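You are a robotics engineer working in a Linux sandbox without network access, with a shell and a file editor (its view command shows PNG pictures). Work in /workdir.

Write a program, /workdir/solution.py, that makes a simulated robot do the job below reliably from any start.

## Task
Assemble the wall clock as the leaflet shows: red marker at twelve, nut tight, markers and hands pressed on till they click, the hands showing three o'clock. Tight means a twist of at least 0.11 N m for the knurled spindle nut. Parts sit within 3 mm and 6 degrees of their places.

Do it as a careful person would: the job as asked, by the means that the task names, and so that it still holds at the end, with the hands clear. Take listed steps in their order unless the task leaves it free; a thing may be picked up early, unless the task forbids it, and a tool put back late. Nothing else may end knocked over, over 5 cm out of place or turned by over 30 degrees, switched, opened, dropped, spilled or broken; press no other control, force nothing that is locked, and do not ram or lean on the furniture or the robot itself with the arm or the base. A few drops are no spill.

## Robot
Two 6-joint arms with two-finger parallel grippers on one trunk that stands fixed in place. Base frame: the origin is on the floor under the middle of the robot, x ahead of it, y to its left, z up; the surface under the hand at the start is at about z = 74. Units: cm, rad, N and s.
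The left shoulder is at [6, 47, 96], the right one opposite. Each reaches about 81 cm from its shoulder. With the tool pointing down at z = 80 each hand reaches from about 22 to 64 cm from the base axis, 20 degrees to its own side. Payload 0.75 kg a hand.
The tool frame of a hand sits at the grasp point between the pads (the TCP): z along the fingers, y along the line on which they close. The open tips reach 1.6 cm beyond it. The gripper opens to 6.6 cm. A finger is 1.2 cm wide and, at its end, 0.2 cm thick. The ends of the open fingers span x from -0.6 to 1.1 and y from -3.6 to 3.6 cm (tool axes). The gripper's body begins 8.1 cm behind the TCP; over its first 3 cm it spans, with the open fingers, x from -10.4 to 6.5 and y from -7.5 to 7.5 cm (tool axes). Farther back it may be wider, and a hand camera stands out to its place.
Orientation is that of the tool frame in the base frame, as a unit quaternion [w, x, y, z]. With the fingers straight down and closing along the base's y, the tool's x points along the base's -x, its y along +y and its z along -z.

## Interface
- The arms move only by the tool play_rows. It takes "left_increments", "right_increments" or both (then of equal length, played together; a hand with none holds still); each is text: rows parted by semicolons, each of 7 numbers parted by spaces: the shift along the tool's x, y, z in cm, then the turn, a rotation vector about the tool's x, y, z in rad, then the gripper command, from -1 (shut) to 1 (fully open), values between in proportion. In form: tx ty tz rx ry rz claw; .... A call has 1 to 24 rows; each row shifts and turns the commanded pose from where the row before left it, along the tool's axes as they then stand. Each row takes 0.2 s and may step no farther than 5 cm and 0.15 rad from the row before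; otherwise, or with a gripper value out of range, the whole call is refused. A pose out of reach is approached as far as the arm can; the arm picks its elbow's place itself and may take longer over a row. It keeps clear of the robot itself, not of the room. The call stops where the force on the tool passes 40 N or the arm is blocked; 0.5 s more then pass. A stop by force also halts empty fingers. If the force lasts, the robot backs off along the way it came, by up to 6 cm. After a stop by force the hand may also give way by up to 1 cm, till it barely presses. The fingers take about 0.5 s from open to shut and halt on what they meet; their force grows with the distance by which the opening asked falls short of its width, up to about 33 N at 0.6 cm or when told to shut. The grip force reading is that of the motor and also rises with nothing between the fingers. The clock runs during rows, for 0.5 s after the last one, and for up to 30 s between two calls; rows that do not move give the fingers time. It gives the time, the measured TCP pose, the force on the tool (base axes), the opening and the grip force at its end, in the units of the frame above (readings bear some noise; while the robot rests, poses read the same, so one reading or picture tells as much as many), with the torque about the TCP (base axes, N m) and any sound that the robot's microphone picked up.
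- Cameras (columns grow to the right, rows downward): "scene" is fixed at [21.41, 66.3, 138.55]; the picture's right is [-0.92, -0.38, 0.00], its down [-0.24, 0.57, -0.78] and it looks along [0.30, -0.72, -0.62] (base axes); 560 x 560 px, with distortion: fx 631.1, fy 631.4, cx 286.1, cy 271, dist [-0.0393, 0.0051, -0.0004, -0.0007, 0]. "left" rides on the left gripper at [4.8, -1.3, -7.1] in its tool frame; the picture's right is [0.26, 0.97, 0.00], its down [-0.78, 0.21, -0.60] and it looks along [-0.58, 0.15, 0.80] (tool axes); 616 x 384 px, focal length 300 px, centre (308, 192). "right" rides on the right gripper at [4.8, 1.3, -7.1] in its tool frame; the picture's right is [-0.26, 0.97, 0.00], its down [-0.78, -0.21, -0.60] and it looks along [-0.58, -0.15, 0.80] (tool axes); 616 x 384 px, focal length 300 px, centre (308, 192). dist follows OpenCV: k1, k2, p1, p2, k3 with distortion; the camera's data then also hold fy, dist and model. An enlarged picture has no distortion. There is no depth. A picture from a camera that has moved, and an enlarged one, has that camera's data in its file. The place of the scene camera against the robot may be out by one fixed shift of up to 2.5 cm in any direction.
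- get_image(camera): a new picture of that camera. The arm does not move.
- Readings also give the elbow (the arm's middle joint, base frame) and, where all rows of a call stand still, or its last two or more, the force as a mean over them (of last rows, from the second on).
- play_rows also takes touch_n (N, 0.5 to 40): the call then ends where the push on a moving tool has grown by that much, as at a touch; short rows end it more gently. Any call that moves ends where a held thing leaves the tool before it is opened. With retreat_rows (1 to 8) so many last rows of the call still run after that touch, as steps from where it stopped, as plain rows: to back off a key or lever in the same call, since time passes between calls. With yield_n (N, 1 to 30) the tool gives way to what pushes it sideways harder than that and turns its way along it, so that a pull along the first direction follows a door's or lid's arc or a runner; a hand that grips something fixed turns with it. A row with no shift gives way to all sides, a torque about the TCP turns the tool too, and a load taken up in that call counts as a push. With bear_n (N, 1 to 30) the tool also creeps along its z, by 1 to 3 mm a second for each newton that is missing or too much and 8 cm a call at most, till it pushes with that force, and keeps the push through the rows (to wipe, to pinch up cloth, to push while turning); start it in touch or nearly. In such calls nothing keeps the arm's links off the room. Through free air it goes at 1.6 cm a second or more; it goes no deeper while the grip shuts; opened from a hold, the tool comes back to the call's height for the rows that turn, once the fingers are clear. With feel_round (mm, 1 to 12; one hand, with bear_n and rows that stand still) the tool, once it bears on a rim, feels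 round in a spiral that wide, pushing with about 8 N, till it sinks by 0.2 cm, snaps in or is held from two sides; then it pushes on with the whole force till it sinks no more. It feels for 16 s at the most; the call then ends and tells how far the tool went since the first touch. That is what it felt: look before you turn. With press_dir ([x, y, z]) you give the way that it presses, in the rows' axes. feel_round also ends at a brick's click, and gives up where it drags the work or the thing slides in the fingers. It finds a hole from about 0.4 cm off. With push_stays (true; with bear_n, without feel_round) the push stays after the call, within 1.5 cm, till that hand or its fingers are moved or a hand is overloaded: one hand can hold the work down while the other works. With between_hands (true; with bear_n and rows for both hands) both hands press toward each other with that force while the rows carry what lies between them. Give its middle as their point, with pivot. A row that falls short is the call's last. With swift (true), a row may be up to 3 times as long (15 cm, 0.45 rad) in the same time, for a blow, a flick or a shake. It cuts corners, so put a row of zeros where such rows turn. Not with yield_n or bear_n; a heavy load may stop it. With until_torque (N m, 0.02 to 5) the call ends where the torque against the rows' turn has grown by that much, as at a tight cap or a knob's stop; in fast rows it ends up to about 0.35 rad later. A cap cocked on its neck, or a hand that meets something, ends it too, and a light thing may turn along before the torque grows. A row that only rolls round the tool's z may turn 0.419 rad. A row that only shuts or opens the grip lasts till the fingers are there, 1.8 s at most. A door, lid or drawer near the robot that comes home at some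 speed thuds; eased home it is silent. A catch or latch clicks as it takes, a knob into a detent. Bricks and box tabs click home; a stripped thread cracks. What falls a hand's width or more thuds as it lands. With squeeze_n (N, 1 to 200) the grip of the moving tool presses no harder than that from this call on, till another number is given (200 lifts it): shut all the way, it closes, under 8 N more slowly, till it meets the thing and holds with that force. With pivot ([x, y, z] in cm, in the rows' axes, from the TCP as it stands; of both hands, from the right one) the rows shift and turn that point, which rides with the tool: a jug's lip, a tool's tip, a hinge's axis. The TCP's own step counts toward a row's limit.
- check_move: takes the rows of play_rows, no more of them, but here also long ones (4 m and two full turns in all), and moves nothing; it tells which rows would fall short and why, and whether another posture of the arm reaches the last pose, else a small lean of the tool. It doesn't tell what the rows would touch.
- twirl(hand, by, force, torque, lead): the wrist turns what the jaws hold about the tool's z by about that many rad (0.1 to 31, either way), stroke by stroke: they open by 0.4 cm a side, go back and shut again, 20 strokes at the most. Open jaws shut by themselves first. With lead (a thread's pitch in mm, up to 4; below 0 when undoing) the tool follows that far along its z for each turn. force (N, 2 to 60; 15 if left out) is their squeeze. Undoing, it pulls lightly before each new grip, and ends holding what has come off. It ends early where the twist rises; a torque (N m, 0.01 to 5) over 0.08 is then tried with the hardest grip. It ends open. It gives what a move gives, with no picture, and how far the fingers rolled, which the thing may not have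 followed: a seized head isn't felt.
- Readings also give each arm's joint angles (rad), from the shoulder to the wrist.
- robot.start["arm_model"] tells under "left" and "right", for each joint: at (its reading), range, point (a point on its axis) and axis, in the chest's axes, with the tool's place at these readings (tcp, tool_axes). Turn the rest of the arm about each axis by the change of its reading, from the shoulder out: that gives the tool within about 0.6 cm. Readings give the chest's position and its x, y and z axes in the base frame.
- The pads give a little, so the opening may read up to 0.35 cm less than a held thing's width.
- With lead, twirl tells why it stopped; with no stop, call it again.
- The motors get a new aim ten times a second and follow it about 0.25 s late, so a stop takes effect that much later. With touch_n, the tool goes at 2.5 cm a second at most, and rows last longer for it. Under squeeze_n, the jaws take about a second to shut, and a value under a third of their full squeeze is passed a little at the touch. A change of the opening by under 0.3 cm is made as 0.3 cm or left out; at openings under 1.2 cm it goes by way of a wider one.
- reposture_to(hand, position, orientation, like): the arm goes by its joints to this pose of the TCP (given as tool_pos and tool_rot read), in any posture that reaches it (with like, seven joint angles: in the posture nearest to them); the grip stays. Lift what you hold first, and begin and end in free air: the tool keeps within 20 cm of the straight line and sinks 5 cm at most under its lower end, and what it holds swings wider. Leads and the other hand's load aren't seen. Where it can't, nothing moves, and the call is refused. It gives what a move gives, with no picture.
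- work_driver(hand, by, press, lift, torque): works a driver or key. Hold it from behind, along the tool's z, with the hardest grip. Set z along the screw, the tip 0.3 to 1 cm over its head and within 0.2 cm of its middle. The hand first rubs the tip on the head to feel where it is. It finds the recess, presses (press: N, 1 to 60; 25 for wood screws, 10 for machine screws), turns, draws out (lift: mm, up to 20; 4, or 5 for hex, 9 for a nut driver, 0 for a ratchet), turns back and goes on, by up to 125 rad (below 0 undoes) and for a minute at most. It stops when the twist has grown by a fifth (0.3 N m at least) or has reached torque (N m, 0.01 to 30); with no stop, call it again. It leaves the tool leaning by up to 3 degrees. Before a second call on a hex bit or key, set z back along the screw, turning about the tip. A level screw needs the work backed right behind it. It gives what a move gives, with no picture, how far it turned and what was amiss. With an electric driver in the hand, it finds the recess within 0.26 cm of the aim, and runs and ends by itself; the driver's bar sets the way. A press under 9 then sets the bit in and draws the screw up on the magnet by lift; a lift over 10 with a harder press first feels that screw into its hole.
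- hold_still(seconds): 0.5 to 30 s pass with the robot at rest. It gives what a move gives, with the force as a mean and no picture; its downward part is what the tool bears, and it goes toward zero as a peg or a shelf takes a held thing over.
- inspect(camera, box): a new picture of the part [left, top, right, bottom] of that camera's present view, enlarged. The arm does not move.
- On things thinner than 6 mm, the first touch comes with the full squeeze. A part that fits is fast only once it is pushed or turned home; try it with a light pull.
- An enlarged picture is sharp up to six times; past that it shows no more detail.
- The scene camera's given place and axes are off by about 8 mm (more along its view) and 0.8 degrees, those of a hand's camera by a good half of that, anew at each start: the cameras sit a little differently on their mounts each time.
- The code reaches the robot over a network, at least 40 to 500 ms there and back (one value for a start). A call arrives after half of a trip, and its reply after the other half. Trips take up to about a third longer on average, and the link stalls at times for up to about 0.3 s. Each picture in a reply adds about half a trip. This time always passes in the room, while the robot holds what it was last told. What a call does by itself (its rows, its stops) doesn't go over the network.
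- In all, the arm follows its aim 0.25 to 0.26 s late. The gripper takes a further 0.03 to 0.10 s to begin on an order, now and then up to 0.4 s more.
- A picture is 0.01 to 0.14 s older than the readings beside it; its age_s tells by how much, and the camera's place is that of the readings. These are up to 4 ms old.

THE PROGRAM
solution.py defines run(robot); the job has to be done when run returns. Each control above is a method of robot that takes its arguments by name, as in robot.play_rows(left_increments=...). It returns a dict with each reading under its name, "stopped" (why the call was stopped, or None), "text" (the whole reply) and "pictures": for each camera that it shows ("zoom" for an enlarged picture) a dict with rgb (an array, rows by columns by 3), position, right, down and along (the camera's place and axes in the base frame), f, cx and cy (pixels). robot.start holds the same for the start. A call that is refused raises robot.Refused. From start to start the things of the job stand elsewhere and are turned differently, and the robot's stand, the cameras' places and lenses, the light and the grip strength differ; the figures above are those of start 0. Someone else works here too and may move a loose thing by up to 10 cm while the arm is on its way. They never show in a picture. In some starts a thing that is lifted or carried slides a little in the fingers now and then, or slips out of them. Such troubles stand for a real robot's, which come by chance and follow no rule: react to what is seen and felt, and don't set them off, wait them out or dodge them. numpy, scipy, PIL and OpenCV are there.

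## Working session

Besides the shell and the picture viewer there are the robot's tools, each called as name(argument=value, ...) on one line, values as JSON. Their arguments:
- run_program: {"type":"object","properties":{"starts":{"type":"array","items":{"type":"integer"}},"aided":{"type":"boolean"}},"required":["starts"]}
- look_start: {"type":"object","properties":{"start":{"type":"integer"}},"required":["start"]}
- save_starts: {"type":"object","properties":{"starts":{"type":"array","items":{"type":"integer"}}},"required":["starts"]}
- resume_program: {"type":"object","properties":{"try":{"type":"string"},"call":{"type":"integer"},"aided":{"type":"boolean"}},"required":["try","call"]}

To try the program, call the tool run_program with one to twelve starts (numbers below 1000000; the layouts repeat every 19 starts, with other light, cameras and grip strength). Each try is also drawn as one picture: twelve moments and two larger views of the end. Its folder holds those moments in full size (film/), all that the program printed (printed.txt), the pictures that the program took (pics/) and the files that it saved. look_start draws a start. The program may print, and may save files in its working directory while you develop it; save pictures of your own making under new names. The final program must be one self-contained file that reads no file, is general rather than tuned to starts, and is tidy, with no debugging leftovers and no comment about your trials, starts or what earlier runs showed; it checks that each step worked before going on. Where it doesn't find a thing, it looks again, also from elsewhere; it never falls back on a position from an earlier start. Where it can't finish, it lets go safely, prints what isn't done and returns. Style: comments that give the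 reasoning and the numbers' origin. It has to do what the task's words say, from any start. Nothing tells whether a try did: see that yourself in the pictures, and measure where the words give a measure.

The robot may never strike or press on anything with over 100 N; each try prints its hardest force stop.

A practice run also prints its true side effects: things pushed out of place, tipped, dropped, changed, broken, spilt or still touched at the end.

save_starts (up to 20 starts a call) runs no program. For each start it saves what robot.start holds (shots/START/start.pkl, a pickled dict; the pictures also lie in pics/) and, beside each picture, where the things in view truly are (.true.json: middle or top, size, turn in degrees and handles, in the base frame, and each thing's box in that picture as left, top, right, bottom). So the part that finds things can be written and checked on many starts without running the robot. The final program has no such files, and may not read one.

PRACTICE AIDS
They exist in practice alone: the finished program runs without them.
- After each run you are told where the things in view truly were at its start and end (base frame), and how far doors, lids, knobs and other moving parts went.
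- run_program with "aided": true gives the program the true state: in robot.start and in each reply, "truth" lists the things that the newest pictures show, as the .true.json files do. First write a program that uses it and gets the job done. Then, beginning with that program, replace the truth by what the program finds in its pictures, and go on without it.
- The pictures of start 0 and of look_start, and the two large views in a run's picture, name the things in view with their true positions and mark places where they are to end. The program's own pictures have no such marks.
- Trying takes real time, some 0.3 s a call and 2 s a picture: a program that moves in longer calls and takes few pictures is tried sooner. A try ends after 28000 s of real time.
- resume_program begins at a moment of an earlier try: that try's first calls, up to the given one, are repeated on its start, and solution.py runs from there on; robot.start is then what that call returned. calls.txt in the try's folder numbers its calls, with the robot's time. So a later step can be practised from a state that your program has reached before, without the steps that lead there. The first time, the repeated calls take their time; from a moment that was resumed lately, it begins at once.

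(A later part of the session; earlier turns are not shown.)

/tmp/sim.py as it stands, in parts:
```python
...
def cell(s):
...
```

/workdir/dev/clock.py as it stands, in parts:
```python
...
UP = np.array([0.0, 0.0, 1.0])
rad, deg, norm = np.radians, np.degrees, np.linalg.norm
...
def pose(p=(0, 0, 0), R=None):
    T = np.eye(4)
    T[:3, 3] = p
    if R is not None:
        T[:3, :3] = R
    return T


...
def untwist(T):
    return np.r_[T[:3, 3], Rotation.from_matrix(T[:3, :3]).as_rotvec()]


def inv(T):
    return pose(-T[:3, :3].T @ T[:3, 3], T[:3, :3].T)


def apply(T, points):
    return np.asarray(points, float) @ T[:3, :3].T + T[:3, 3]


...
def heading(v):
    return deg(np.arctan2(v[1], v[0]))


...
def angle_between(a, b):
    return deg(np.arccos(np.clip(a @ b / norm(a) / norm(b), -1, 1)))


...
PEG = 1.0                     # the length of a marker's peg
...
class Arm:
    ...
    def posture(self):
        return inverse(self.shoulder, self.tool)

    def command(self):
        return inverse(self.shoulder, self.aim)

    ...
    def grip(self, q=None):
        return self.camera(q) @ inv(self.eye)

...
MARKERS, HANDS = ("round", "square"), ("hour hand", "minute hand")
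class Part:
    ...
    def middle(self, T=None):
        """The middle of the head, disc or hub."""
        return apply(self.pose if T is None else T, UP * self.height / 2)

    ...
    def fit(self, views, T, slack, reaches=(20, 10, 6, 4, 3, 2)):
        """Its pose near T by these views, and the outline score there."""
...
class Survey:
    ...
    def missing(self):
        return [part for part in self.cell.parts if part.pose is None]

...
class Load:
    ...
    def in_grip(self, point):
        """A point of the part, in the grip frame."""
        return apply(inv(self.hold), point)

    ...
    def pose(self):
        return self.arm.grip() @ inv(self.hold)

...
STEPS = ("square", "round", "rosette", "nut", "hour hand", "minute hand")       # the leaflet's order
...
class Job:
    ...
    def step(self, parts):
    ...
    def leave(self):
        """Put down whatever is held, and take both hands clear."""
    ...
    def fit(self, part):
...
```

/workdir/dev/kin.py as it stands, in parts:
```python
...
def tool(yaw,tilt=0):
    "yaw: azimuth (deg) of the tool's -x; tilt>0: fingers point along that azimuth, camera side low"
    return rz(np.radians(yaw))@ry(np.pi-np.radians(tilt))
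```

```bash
            self.move(part, arm, hold, stopover)
            if stopover is None:
                return
        raise Trouble("it could not be brought within reach")

    def make_room(self, part):
        """Move the nearest loose neighbour out of the way."""
        near = sorted((other for other in self.cell.parts
                       if other is not part and other.pose is not None and other.place is None),
                      key=lambda other: norm(other.middle() - part.middle()))
        for other in near:
            if norm(other.middle() - part.middle()) < 9:
                planner = Planner(self.cell, other)
                _, arm, hold, stopover = planner.aside(planner.picks())
                if arm is not None:
                    return self.move(other, arm, hold, stopover)
        raise Trouble("there is no room to take it")

    def hover(self, part, height):
        """Hold the part over a place where it belongs; its pose in that place."""
        cell, load = self.cell, self.load
        for _ in range(4):
            T = Planner(cell, part, LENIENT).best(load.arm, load.hold, self.goals(part))[1]
            if T is None:
                raise Trouble("it can't be fitted as it is held")
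            place, grip = inv(cell.dial.pose) @ T, T @ load.hold
            load.carry(T, height)
            if not cell.follow_dial(load.arm.look()):
                cell.refind_dial(load.arm, load.points())
            elif load.measure():
                change = untwist(inv(grip) @ cell.dial.pose @ place @ load.hold)
                if norm(change[:3]) < 0.7 and norm(change[3:]) < rad(5):
                    return cell.dial.pose @ place
        raise Trouble("it is not seen to sit still in the fingers")

    def put_on(self, part):
        """Put the held part in its socket or on the spindle, and press it if it is to click."""
        cell, load, arm = self.cell, self.load, self.load.arm
        clicks, above = part.kind in MARKERS + HANDS, NUT_TRAVEL * (part.kind == "nut")
        mouth = PEG if part.kind in MARKERS else SPINDLE - SEATS[part.kind][2, 3] - above
        # What the camera tells least well is how far off the part is.
        for doubt in (0, 0.2, -0.2):
            T = self.hover(part, above + mouth + 3.5)
            sight = (T - arm.camera())[:3, 3] * [1, 1, 0]
            part.place, arm.clicked = inv(cell.dial.pose) @ T, False
            height = load.enter(shifted(T, above * UP + doubt * sight / norm(sight)), mouth)
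            # Rosette and nut slide on by themselves once they are well on the spindle.
            if height < (PROUD + 0.3 if clicks else mouth - 0.6):
                break
            arm.lift(2)
            load.check()
            part.place = None
        else:
            raise Trouble("it would not go in")
        load.press(FIRM if clicks else ())
        # A marker whose peg missed the socket has keeled over in the fingers.
        if part.kind in MARKERS and not arm.clicked and load.measure():
            if angle_between(load.pose()[:3, 2], T[:3, 2]) > 15:
                raise Trouble("it keeled over")
        part.pose, part.done = T, arm.clicked and part.kind in MARKERS
        part.clicked = arm.clicked
        load.release()

    def gauge(self, part):
        """How high over its place the part stands, and by how many degrees it is turned."""
        cell = self.cell
        arms = sorted(cell.arms, key=lambda arm: arm.parked)
        spots = [(arm, grip) for arm in arms for grip in cell.viewpoints(arm, part.middle(), [17], [5, 20], 18)[:9:4]]
        for arm, grip in spots[:4]:
            arm.open_to(FULL_WIDTH)
            cell.travel(arm, grip)
            if not cell.follow_dial(arm.look()):
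                continue
            view = arm.look(np.vstack([part.points() + UP * z for z in (-1, 3)]))
            score, T = max((part.fit([view], raised(part.pose, z), [0.03, 0.03, 0.3, 0.5, 0.5, 10])
                            for z in np.arange(0, 0.5 if part.kind in MARKERS else SPINDLE - part.place[2, 3], 0.35)),
                           key=lambda fit: fit[0])
            if score > LIKELY:
                off = inv(part.pose) @ T
                return off[2, 3], heading(off[:2, 0])
        cell.lost_at, part.pose, part.place = part.middle(), None, None
        raise Trouble("it is not in its place")

    def finish(self, part):
        """See how a part sits in its place, and bring it home."""
        self.load = None
        height, turned = self.gauge(part)
        if part.kind == "nut" and height < NUT_TRAVEL + 0.25:
            self.load = self.nut_hold(part)
            tight = self.load.screw_down(height)
            self.load = None
            part.done = tight and self.gauge(part)[0] < HOME
        elif part.kind == "rosette" and height < HOME or part.clicked:
            part.done = True
        else:
            clicks = part.kind in MARKERS + HANDS
            # Only the lowest edge of the slanting tips touches, so that goes over the middle.
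            holds = [(pose(UP * part.height) @ pointing(yaw, tilt) @ pose([-0.45, 0, 0]), 0.01 * tilt)
                     for tilt in (10, 25, 40) for yaw in (range(0, 360, 30) if part.kind in HANDS else [0])]
            ways = Planner(self.cell, part, LENIENT).ways([part.pose], holds)
            if not ways:
                raise Trouble("there is no room to press it")
            _, arm, hold = ways[0]
            self.load = Load(self.cell, arm, part, hold)
            self.load.poke(height, FIRM if clicks else GENTLE)
            self.load = None
            part.clicked = clicks and (arm.clicked or self.gauge(part)[0] < HOME)

    def nut_hold(self, nut):
        """The nearer arm, with its last joint's axis through the nut and as upright as its reach allows."""
        arm = min(self.cell.arms, key=lambda arm: norm(nut.middle() - arm.shoulder))
        outward = heading(apply(inv(nut.pose), arm.shoulder)) + 180
        for tilt in range(0, 11, 2):
            # At this height the pads have the nut all along its travel, and clear the rosette.
            hold = pose(UP * 0.85) @ pointing(outward, tilt) @ turn(2, -deg(STROKE)) @ pose(-arm.roll_axis())
            if arm.joints(nut.pose @ hold)[2] > 0.88:
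                break
        return Load(self.cell, arm, nut, hold)


def run(robot):
    job = Job(robot)
    try:
        job.assemble()
    except job.mishaps as trouble:
        print(f"Giving up: {trouble}")
    job.leave()
    left = [part.name for part in job.cell.parts if not part.done]
    print("Not done: " + ", ".join(left) if left else "The clock is assembled and shows three o'clock.")
E
sed -i 's/        self.done, self.tries = False, 0/        self.clicked, self.done, self.tries = False, False, 0/' dev/src/55_parts.py
dev/build.sh; python3 -m pyflakes dev/clock.py 2>&1 | head
```

```text
Python 3.13.15
/dev/vda        252G  2.8G   79G   4% /
1.3G	runs
python3.13: No module named pyflakes
```

```bash
cd /workdir; cp dev/probe.py dev/probe_old.py; cat > dev/probe.py <<'E'
"""Development harness: runs the job of dev/clock.py with logging."""
import sys,os,pickle,time,copy,builtins,traceback,json,glob; sys.path.insert(0,'/workdir/dev')
import clock
from clock import *
np.set_printoptions(precision=2,suppress=True,linewidth=200)
class S: t=0; n=0; log=None; trace=None; score=0; fit=None; truth={}; job=None; pics=[]; pushes=[]; npic=0
def dump(o,name): pickle.dump(o,open(name,'wb'))
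def log(*a):
    if S.log: print('%4d %6.1f'%(S.n,S.t),*a,file=S.log,flush=True); print('#',*a,file=S.trace)
def txt(r): return [l for l in r['text'].split('\n') if not l.startswith(('left','right','time','chest')) and l.strip()]
def ints(v): return ' '.join('%d'%x for x in np.round(v))
def true_things(s):
    T={}
    for f in glob.glob(f'/workdir/shots/{s%19}/pics/*.true.json'):
        for t in json.load(open(f))['things']: T[(t['name'],tuple(t['centre']))]=t
    return list(T.values())
class Spy:
    def __init__(s,r,n=0): s.r=r; s.start=r.start; s.Refused=r.Refused; S.n=n
    def __getattr__(s,k):
        f=getattr(s.r,k)
        def g(**a):
            S.n+=1
            try: r=f(**a)
            except s.Refused as e: log('REFUSED',k,e); raise
            S.t=r.get('time',S.t)
            if r.get('truth') and r.get('pictures'): S.truth=r['truth']
            if k=='play_rows':
                ex=[l for l in txt(r) if 'snap' not in l and 'torque grew' not in l]
                if ex: log('   TEXT',ex)
            return r
        return g
def wrap_method(cls,name):
    def deco(f):
        old=getattr(cls,name); setattr(cls,name,lambda self,*a,**k:f(old,self,*a,**k))
    return deco
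_os=clock.outline_score
def _score(*a): S.score=_os(*a); return S.score
clock.outline_score=_score
_ls=clock.least_squares
def _lsq(*a,**k): S.fit=_ls(*a,**k); return S.fit
clock.least_squares=_lsq
def _print(*a): log('!!',*a); builtins.print('%d'%S.n,*a)
clock.print=_print
def near_truth(part,T=None):
    T=part.pose if T is None else T
    P=np.vstack(part.pieces); m=apply(T,(P.min(0)+P.max(0))/2); key=part.kind.split()[0]
    ts=[t for t in S.truth if key in t['name'] or key=='minute' and 'long' in t['name']]
    if not ts: return 'no truth'
    t=min(ts,key=lambda t:norm(t['centre']-m)); return 'vs truth [%s] tilt %d/%d'%(ints((m-t['centre'])*10),angle_between(T[:3,2],UP),t['tilt'])
def keep(tag,view,pieces,T):
    v=copy.copy(view); v.maps={}; S.pics.append((S.n,tag,v,pieces,T))
@wrap_method(Arm,'play')
def _(old,a,aims,**k):
    q0=a.command(); p0=a.tool[:3,3].copy(); a0=a.aim[:3,3].copy(); r=old(a,aims,**k); qc=a.command(); f=lambda v:' '.join('%4d'%x for x in np.round(v))
    if S.trace: print('%4d %s %-7s'%(S.n,a.side[0],sys._getframe(2).f_code.co_name[:7]),'cmd',f((a.aim[:3,3]-a0)*10),'| mv',f((a.tool[:3,3]-p0)*10),'| dqc',f((qc-q0)[:5]*1e3),'| lag',f((qc-a.posture())[:5]*1e3),'| F',f(a.force),'q2 %.2f z %.2f w %.2f tq %.2f'%(qc[2],a.grip()[2,3],a.width,a.twist),'snap'*('snap' in a.reply['text']),file=S.trace,flush=True)
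    return r
@wrap_method(Arm,'find_fingers')
def _(old,a): r=old(a); log('fingers',a.side,r,'%.2f'%S.score); return r
@wrap_method(Cell,'calibrate')
def _(old,c):
    r=old(c); m=norm(S.fit.fun[:-30].reshape(-1,6),axis=1) if len(S.fit.x)==36 else np.zeros(1)
    log('calibrate',r,len(m),'median %.1f'%np.median(m),np.sort(m)[-3:],'dial',c.dial.pose[:3,3],'tilt %.1f'%angle_between(c.dial.pose[:3,2],UP)); return r
@wrap_method(Cell,'follow_dial')
def _(old,c,v):
    b=c.dial.pose; r=old(c,v); d=untwist(inv(b)@c.dial.pose)
    if (not r and sys._getframe(2).f_code.co_name!='photograph') or norm(d[:3])>0.2 or deg(norm(d[3:]))>1: log('   dial',r,ints(d[:3]*10),deg(d[3:]).round(1))
    return r
@wrap_method(Survey,'search')
def _(old,s,near=None):
    miss=s.missing(); log('search',near,[p.name for p in miss] if len(miss)<16 else 'all'); r=old(s,near); log('searched',r,len(s.eyes),'views')
    now=S.truth
    if len(miss)==16: S.truth=true_things(int(os.getcwd().split('start')[-1]))
    for p in miss:
        if p.pose is None: log('   MISSING',p.name)
        else: log('   %-21s'%p.name,p.middle().round(1),near_truth(p),len(p.views))
    S.truth=now; return r
@wrap_method(Part,'see')
def _(old,p,v):
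    b=p.pose; r=old(p,v)
    if sys._getframe(2).f_code.co_name=='take':
        log('   see',r,'moved',ints((p.middle()-p.middle(b))*10),'%.2f'%_os([(v,p.pieces)],p.colour,p.pose),near_truth(p),len(p.views)); keep('see',v,p.pieces,p.pose)
    return r
@wrap_method(Job,'move')
def _(old,j,p,a,hold,stop=None):
    log('  move',p.name,a.side,'from',p.middle().round(1),'tilt %d'%angle_between(p.pose[:3,2],UP),'hold %d'%(angle_between(hold[:3,2],-UP)*np.sign(hold[0,2]+1e-9)),'' if stop is None else 'stopover %s tilt %d'%(stop[:3,3].round(1),angle_between(stop[:3,2],UP)))
    return old(j,p,a,hold,stop)
@wrap_method(Load,'descend')
def _(old,l,G,pt):
    n=S.n; r=old(l,G,pt); a=l.arm; log('   down',r,((apply(a.grip(),pt)-apply(G,pt))*10).round(1),'F',ints(a.force),'calls',S.n-n,'q2 %.2f'%a.posture()[2]); return r
@wrap_method(Arm,'look')
def _(old,a,*k): S.view=old(a,*k); return S.view
@wrap_method(Load,'measure')
def _(old,l):
    h=l.hold; r=old(l); D=inv(l.hold)@h; v=copy.copy(S.view); v.camera=l.arm.eye; m=l.part.middle(np.eye(4))
    log('   inhand',r,((apply(inv(l.hold),m)-apply(inv(h),m))*10).round(1),deg(untwist(D)[3:]).round(1),'%.2f'%_os([(v,l.part.pieces)],l.part.colour,inv(l.hold)),'w',l.arm.width); keep('hand',v,l.part.pieces,inv(l.hold)); return r
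@wrap_method(Arm,'push')
def _(old,a,f): r=old(a,f); S.pushes.append(f); return r
@wrap_method(Load,'enter')
def _(old,l,T,mouth):
    S.pushes=[]; n=S.n; r=old(l,T,mouth); a=l.arm; pt=l.in_grip(-UP*PEG*(l.part.kind in MARKERS)); G=T@l.hold
    log('   enter',((apply(a.grip(),pt)-apply(G,pt))*10).round(1),'F',ints(a.force),'pushes',len(S.pushes),'calls',S.n-n,'q2 %.2f q4 %.2f'%tuple(a.posture()[[2,4]]),'tilt %d'%angle_between(a.grip()[:3,2],-UP),'hour %.0f'%(-heading((inv(l.cell.dial.pose)@T)[:2,3])/30%12)); return r
@wrap_method(Load,'press')
def _(old,l,forces):
    S.pushes=[]; z=l.arm.grip()[2,3]; r=old(l,forces)
    if forces: log('   press',l.arm.clicked,S.pushes[-1:],'sank %.1f'%((z-l.arm.grip()[2,3])*10))
    return r
@wrap_method(Load,'screw_down')
def _(old,l,h):
    n=S.n; r=old(l,h); log('   screw',r,'calls',S.n-n); return r
@wrap_method(Job,'gauge')
def _(old,j,p):
    T=p.pose
    try: r=old(j,p)
    finally: keep('gauge',S.view,p.pieces,T if p.pose is None else p.pose)
    log('   gauge',np.round(r,2),near_truth(p)); return r
@wrap_method(Job,'fit')
def _(old,j,p):
    save(j,'job_%d.pkl'%S.n); log('FIT',p.name,'try',p.tries+1); return old(j,p)
def save(j,name):
    c=j.cell; r=c.robot; m=j.mishaps; views=[p.views for p in c.parts]; c.robot=j.mishaps=None
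    for a in c.arms: a.robot=None
    for p in c.parts: p.views=[]
    dump(j,name); c.robot=r; j.mishaps=m
    for a in c.arms: a.robot=r
    for p,v in zip(c.parts,views): p.views=v
def load(robot,path):
    st=pickle.load(open('/workdir/shots/0/start.pkl','rb')); now=robot.start
    robot.start={**st,**now,'pictures':st['pictures']}
    j=pickle.load(open(path,'rb')); j.cell.robot=robot; j.mishaps=(Trouble,robot.Refused)
    for a in j.cell.arms: a.robot=robot
    return j
def job(robot,resume=None,steps=STEPS):
    S.log=open('log.txt','w'); S.trace=open('trace.txt','w'); t0=time.time(); c0=time.process_time()
    robot=Spy(robot,int(resume.split('_')[-1][:-4]) if resume else 0)
    try:
        if resume:
            j=load(robot,resume)
            try:
                for k in steps: j.step([p for p in j.cell.parts if p.kind==k])
            except j.mishaps as e: _print('Giving up',e)
            j.leave(); _print('left',[p.name for p in j.cell.parts if not p.done])
        else: clock.run(robot)
    except Exception: traceback.print_exc(file=sys.stdout); log(traceback.format_exc())
    dump(S.pics,'pics.pkl'); builtins.print('calls',S.n,'robot s',S.t,'real %.0f cpu %.0f'%(time.time()-t0,time.process_time()-c0))
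E
cat > solution.py <<'E'
import sys; sys.path.insert(0,'/workdir/dev')
import probe
def run(robot): probe.job(robot)
E
cd dev; python3 -c "import probe"; cd ..
```

```text
(no output)
```

run_program(starts=[1,3,4,7], aided=true)

```text
start 1: the program ran to its end; ended at 1074 s after 746 calls; force stops 0; side effects: none; picture: runs/035_start1/film.png
truly, at the start (base frame, cm): terrazzo clock dial middle [37.9, -7.9, 77.9], turned 67.0 degrees; centre rosette middle [62.3, 7.8, 76.3], turned -91.0 degrees; round hour marker middle [46.3, 10.5, 76.6], turned -91.0 degrees; round hour marker middle [40.9, 23.3, 75.7], turned 53.0 degrees; yellow square hour marker middle [50.3, 25.6, 75.8], turned -42.0 degrees; round hour marker middle [51.8, 10.4, 76.6], turned -91.0 degrees; round hour marker middle [51.9, 15.6, 76.6], turned -91.0 degrees; green square hour marker middle [51.3, -26.6, 76.6], turned -91.0 degrees; round hour marker middle [41.6, -25.2, 75.7], turned -55.0 degrees; round hour marker middle [45.8, -31.7, 76.6], turned -91.0 degrees; blue square hour marker middle [39.3, 12.0, 75.8], turned -57.0 degrees; round hour marker middle [56.9, -32.7, 75.7], turned 80.0 degrees; round hour marker middle [51.2, -37.0, 76.6], turned -91.0 degrees; red square hour marker middle [40.0, -35.7, 75.8], turned -51.0 degrees; knurled spindle nut middle [62.4, 16.3, 76.4], turned -91.0 degrees; short hour hand middle [62.8, -22.5, 76.3], turned -56.0 degrees
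truly, at the end (base frame, cm): terrazzo clock dial middle [37.9, -7.9, 77.9], turned 68.0 degrees; centre rosette middle [62.3, 7.8, 76.3], turned -91.0 degrees; round hour marker middle [46.3, 10.5, 76.6], turned -91.0 degrees; round hour marker middle [40.9, 23.3, 75.7], turned 53.0 degrees; yellow square hour marker middle [41.3, 0.4, 77.7], turned 68.0 degrees; round hour marker middle [51.8, 10.4, 76.6], turned -91.0 degrees; round hour marker middle [51.9, 15.6, 76.6], turned -91.0 degrees; green square hour marker middle [46.2, -11.4, 78.0], turned -21.0 degrees; round hour marker middle [41.6, -25.2, 75.7], turned -55.0 degrees; round hour marker middle [45.8, -31.7, 76.6], turned -91.0 degrees; blue square hour marker middle [23.8, -12.8, 74.9], turned 87.0 degrees; round hour marker middle [56.9, -32.7, 75.7], turned 80.0 degrees; round hour marker middle [51.2, -37.0, 76.6], turned -91.0 degrees; red square hour marker middle [29.6, -4.5, 77.2], turned 157.0 degrees; knurled spindle nut middle [62.4, 16.3, 76.4], turned -91.0 degrees; short hour hand middle [62.7, -22.5, 76.3], turned -56.0 degrees
445 Trying again (square): the fingers met something on their way down
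590 Trying again (square): the blue square marker was not found
597 Trying again (square): the right arm was stopped: stopped in row 15 (right hand): the arm was blocked (forearm on something outside); the commanded pose is now the measured one
671 Trying again (square): the fingers met something on their way down
685 Trying again (square): seen from close by, it can't be taken this way
703 Trying again (square): the fingers met something on their way down
729 Trying again (square): the fingers met something on their way down
743 Trying again (square): seen from close by, it can't be taken this way
745 Trying again (square): there is no room to take it
745 Trying again (square): there is no room to take it
745 Trying again (square): there is no room to take it
745 Giving up: too many mishaps in one step
746 Not done: blue square marker, black round marker, black round marker, black round marker, black round marker, black round marker, black round marker, black round marker, black round marker, orange rosette, brass nut, black hour hand, teal minute hand
calls 746 robot s 1074.1 real 911 cpu 96

start 3: the program ran to its end; ended at 1283 s after 844 calls; force stops 1, the hardest at 40 N; side effects: none; picture: runs/035_start3/film.png
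truly, at the start (base frame, cm): terrazzo clock dial middle [50.5, -12.4, 78.0], turned -90.0 degrees; centre rosette middle [66.5, 8.6, 76.3], turned -90.0 degrees; round hour marker middle [44.7, 9.1, 75.7], turned 24.0 degrees; round hour marker middle [43.7, 23.9, 75.7], turned 71.0 degrees; yellow square hour marker middle [55.1, 25.2, 75.8], turned -115.0 degrees; round hour marker middle [56.0, 11.1, 76.6], turned -90.0 degrees; round hour marker middle [56.0, 16.3, 76.6], turned -90.0 degrees; green square hour marker middle [56.0, -25.9, 76.6], turned -90.0 degrees; round hour marker middle [42.8, -28.6, 75.7], turned 104.0 degrees; round hour marker middle [37.4, -34.7, 74.8], turned 28.0 degrees; blue square hour marker middle [41.6, 17.4, 75.8], turned 86.0 degrees; round hour marker middle [56.0, -31.1, 76.6], turned -90.0 degrees; round hour marker middle [56.0, -36.3, 76.6], turned -90.0 degrees; red square hour marker middle [50.5, -36.3, 76.6], turned -90.0 degrees; knurled spindle nut middle [66.5, 17.1, 76.4], turned -90.0 degrees; short hour hand middle [67.4, -21.6, 76.3], turned -55.0 degrees
truly, at the end (base frame, cm): terrazzo clock dial middle [50.5, -12.4, 78.0], turned -90.0 degrees; centre rosette middle [66.0, 9.1, 76.4], turned -84.0 degrees; round hour marker middle [42.7, -16.9, 77.7], turned -48.0 degrees; round hour marker middle [58.3, -7.9, 77.7], turned -117.0 degrees; yellow square hour marker middle [50.5, -21.4, 77.7], turned -91.0 degrees; round hour marker middle [46.0, -20.2, 77.7], turned -154.0 degrees; round hour marker middle [42.7, -7.9, 77.7], turned -86.0 degrees; green square hour marker middle [41.5, -12.4, 77.7], turned -90.0 degrees; round hour marker middle [46.0, -4.6, 77.7], turned 149.0 degrees; round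 hour marker middle [55.0, -4.6, 77.7], turned 79.0 degrees; blue square hour marker middle [50.5, -3.4, 77.7], turned 90.0 degrees; round hour marker middle [58.3, -16.9, 77.7], turned -117.0 degrees; round hour marker middle [55.0, -20.2, 77.7], turned -38.0 degrees; red square hour marker middle [59.5, -12.4, 77.7], turned -180.0 degrees; knurled spindle nut middle [66.5, 17.1, 76.4], turned -90.0 degrees; short hour hand middle [67.4, -21.6, 76.3], turned -55.0 degrees
362 Trying again (round): seen from close by, it can't be taken this way
465 Trying again (round): it keeled over
692 Trying again (rosette): it is no longer where it was
709 Trying again (rosette): it is no longer where it was
726 Trying again (rosette): it is no longer where it was
742 Trying again (rosette): it is no longer where it was
762 Trying again (rosette): it is no longer where it was
779 Trying again (rosette): it is no longer where it was
797 Trying again (rosette): it is no longer where it was
813 Trying again (rosette): seen from close by, it can't be taken this way
817 Trying again (rosette): the left arm was stopped: stopped in row 10 (left hand): the force on the tool passed its limit at 40 N (the readings are from after the stop); the commanded pose is now the measured one
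823 Trying again (rosette): it is no longer where it was
841 Trying again (rosette): seen from close by, it can't be taken this way
841 Giving up: too many mishaps in one step
844 Not done: orange rosette, brass nut, black hour hand, teal minute hand
calls 844 robot s 1283.0 real 1211 cpu 82

start 4: the program ran to its end; ended at 1470 s after 1260 calls; force stops 0; side effects: none; picture: runs/035_start4/film.png
truly, at the start (base frame, cm): terrazzo clock dial middle [39.9, 1.3, 77.9], turned 100.0 degrees; centre rosette middle [62.0, 17.6, 76.3], turned -89.0 degrees; round hour marker middle [45.9, 19.9, 76.6], turned -89.0 degrees; round hour marker middle [40.1, 28.9, 75.7], turned 152.0 degrees; yellow square hour marker middle [55.1, 33.4, 75.8], turned 62.0 degrees; round hour marker middle [51.4, 19.9, 76.6], turned -89.0 degrees; round hour marker middle [56.0, 24.2, 75.7], turned -81.0 degrees; green square hour marker middle [51.9, -17.0, 76.6], turned -89.0 degrees; round hour marker middle [43.5, -14.1, 75.7], turned 11.0 degrees; round hour marker middle [38.7, -21.8, 75.7], turned -20.0 degrees; blue square hour marker middle [40.9, 24.0, 75.8], turned 46.0 degrees; round hour marker middle [52.0, -22.2, 76.6], turned -89.0 degrees; round hour marker middle [56.6, -28.2, 75.7], turned 168.0 degrees; red square hour marker middle [42.8, -24.2, 75.8], turned -171.0 degrees; knurled spindle nut middle [61.9, 26.1, 76.4], turned -89.0 degrees; short hour hand middle [63.2, -12.7, 76.3], turned -54.0 degrees
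truly, at the end (base frame, cm): terrazzo clock dial middle [40.1, 0.5, 77.9], turned 99.0 degrees; centre rosette middle [40.2, 0.5, 77.8], turned 33.0 degrees; round hour marker middle [43.4, 8.9, 77.8], turned -96.0 degrees; round hour marker middle [33.1, -5.2, 77.5], turned -170.0 degrees; yellow square hour marker middle [38.7, 9.4, 77.7], turned -171.0 degrees; round hour marker middle [47.1, 6.1, 77.8], turned -70.0 degrees; round hour marker middle [31.7, 3.7, 77.4], turned 170.0 degrees; green square hour marker middle [49.0, 1.9, 77.8], turned -82.0 degrees; round hour marker middle [36.9, -7.9, 77.5], turned 167.0 degrees; round hour marker middle [45.8, -6.5, 77.7], turned 163.0 degrees; blue square hour marker middle [41.5, -8.4, 77.6], turned -82.0 degrees; round hour marker middle [48.5, -2.7, 77.8], turned -44.0 degrees; round hour marker middle [34.5, 7.5, 77.5], turned -145.0 degrees; red square hour marker middle [31.2, -0.9, 77.4], turned -171.0 degrees; knurled spindle nut middle [40.1, 0.5, 78.7], turned 158.0 degrees; short hour hand middle [39.9, 2.0, 79.7], turned 99.0 degrees
424 Trying again (square): seen from close by, it can't be taken this way
710 Trying again (round): it is no longer where it was
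1109 Trying again (hour hand): it is no longer where it was
1173 Trying again (minute hand): the fingers shut to 0.0 cm
1260 The clock is assembled and shows three o'clock.
calls 1260 robot s 1469.6 real 1590 cpu 111

start 7: the program ran to its end; ended at 1282 s after 885 calls; force stops 0; side effects: none; picture: runs/035_start7/film.png
truly, at the start (base frame, cm): terrazzo clock dial middle [48.1, -11.5, 78.0], turned 83.0 degrees; centre rosette middle [66.8, 8.6, 76.3], turned -89.0 degrees; round hour marker middle [49.7, 6.2, 75.7], turned 41.0 degrees; round hour marker middle [44.0, 23.0, 75.7], turned -141.0 degrees; yellow square hour marker middle [56.4, 28.0, 75.8], turned 8.0 degrees; round hour marker middle [56.2, 6.4, 75.7], turned 28.0 degrees; round hour marker middle [59.9, 15.5, 75.7], turned -19.0 degrees; green square hour marker middle [56.8, -26.0, 76.6], turned -89.0 degrees; round hour marker middle [44.1, -26.4, 75.7], turned -47.0 degrees; round hour marker middle [47.9, -31.5, 75.7], turned -90.0 degrees; blue square hour marker middle [43.7, 18.1, 75.8], turned 86.0 degrees; round hour marker middle [56.8, -31.2, 76.6], turned -89.0 degrees; round hour marker middle [61.1, -36.4, 75.7], turned -17.0 degrees; red square hour marker middle [51.4, -36.5, 76.6], turned -89.0 degrees; knurled spindle nut middle [66.7, 17.1, 76.4], turned -89.0 degrees; short hour hand middle [68.1, -21.7, 76.3], turned -54.0 degrees
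truly, at the end (base frame, cm): terrazzo clock dial middle [48.1, -11.4, 78.0], turned 83.0 degrees; centre rosette middle [66.9, 8.6, 76.3], turned -89.0 degrees; round hour marker middle [53.5, -4.3, 77.7], turned 161.0 degrees; round hour marker middle [40.9, -6.0, 77.7], turned -157.0 degrees; yellow square hour marker middle [49.2, -2.5, 77.7], turned 172.0 degrees; round hour marker middle [56.2, 6.4, 75.7], turned 28.0 degrees; round hour marker middle [51.6, -19.7, 77.7], turned -49.0 degrees; green square hour marker middle [57.0, -12.5, 77.7], turned 173.0 degrees; round hour marker middle [44.6, -3.2, 77.7], turned 127.0 degrees; round hour marker middle [56.4, -7.9, 77.7], turned -109.0 degrees; blue square hour marker middle [47.0, -20.4, 77.7], turned 173.0 degrees; round hour marker middle [55.3, -16.9, 77.7], turned -57.0 degrees; round hour marker middle [61.1, -36.4, 75.7], turned -17.0 degrees; red square hour marker middle [39.1, -10.3, 77.7], turned 173.0 degrees; knurled spindle nut middle [66.7, 17.1, 76.4], turned -89.0 degrees; short hour hand middle [68.1, -21.7, 76.3], turned -54.0 degrees
429 Trying again (square): it keeled over
884 Trying again (round): there is no room to take it
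884 Trying again (round): there is no room to take it
884 Trying again (round): there is no room to take it
884 Trying again (round): there is no room to take it
884 Trying again (round): there is no room to take it
884 Trying again (round): there is no room to take it
884 Trying again (round): there is no room to take it
884 Trying again (round): there is no room to take it
884 Trying again (round): there is no room to take it
884 Trying again (round): there is no room to take it
884 Trying again (round): there is no room to take it
884 Trying again (round): there is no room to take it
884 Giving up: too many mishaps in one step
885 Not done: black round marker, black round marker, orange rosette, brass nut, black hour hand, teal minute hand
calls 885 robot s 1282.2 real 1206 cpu 101
```

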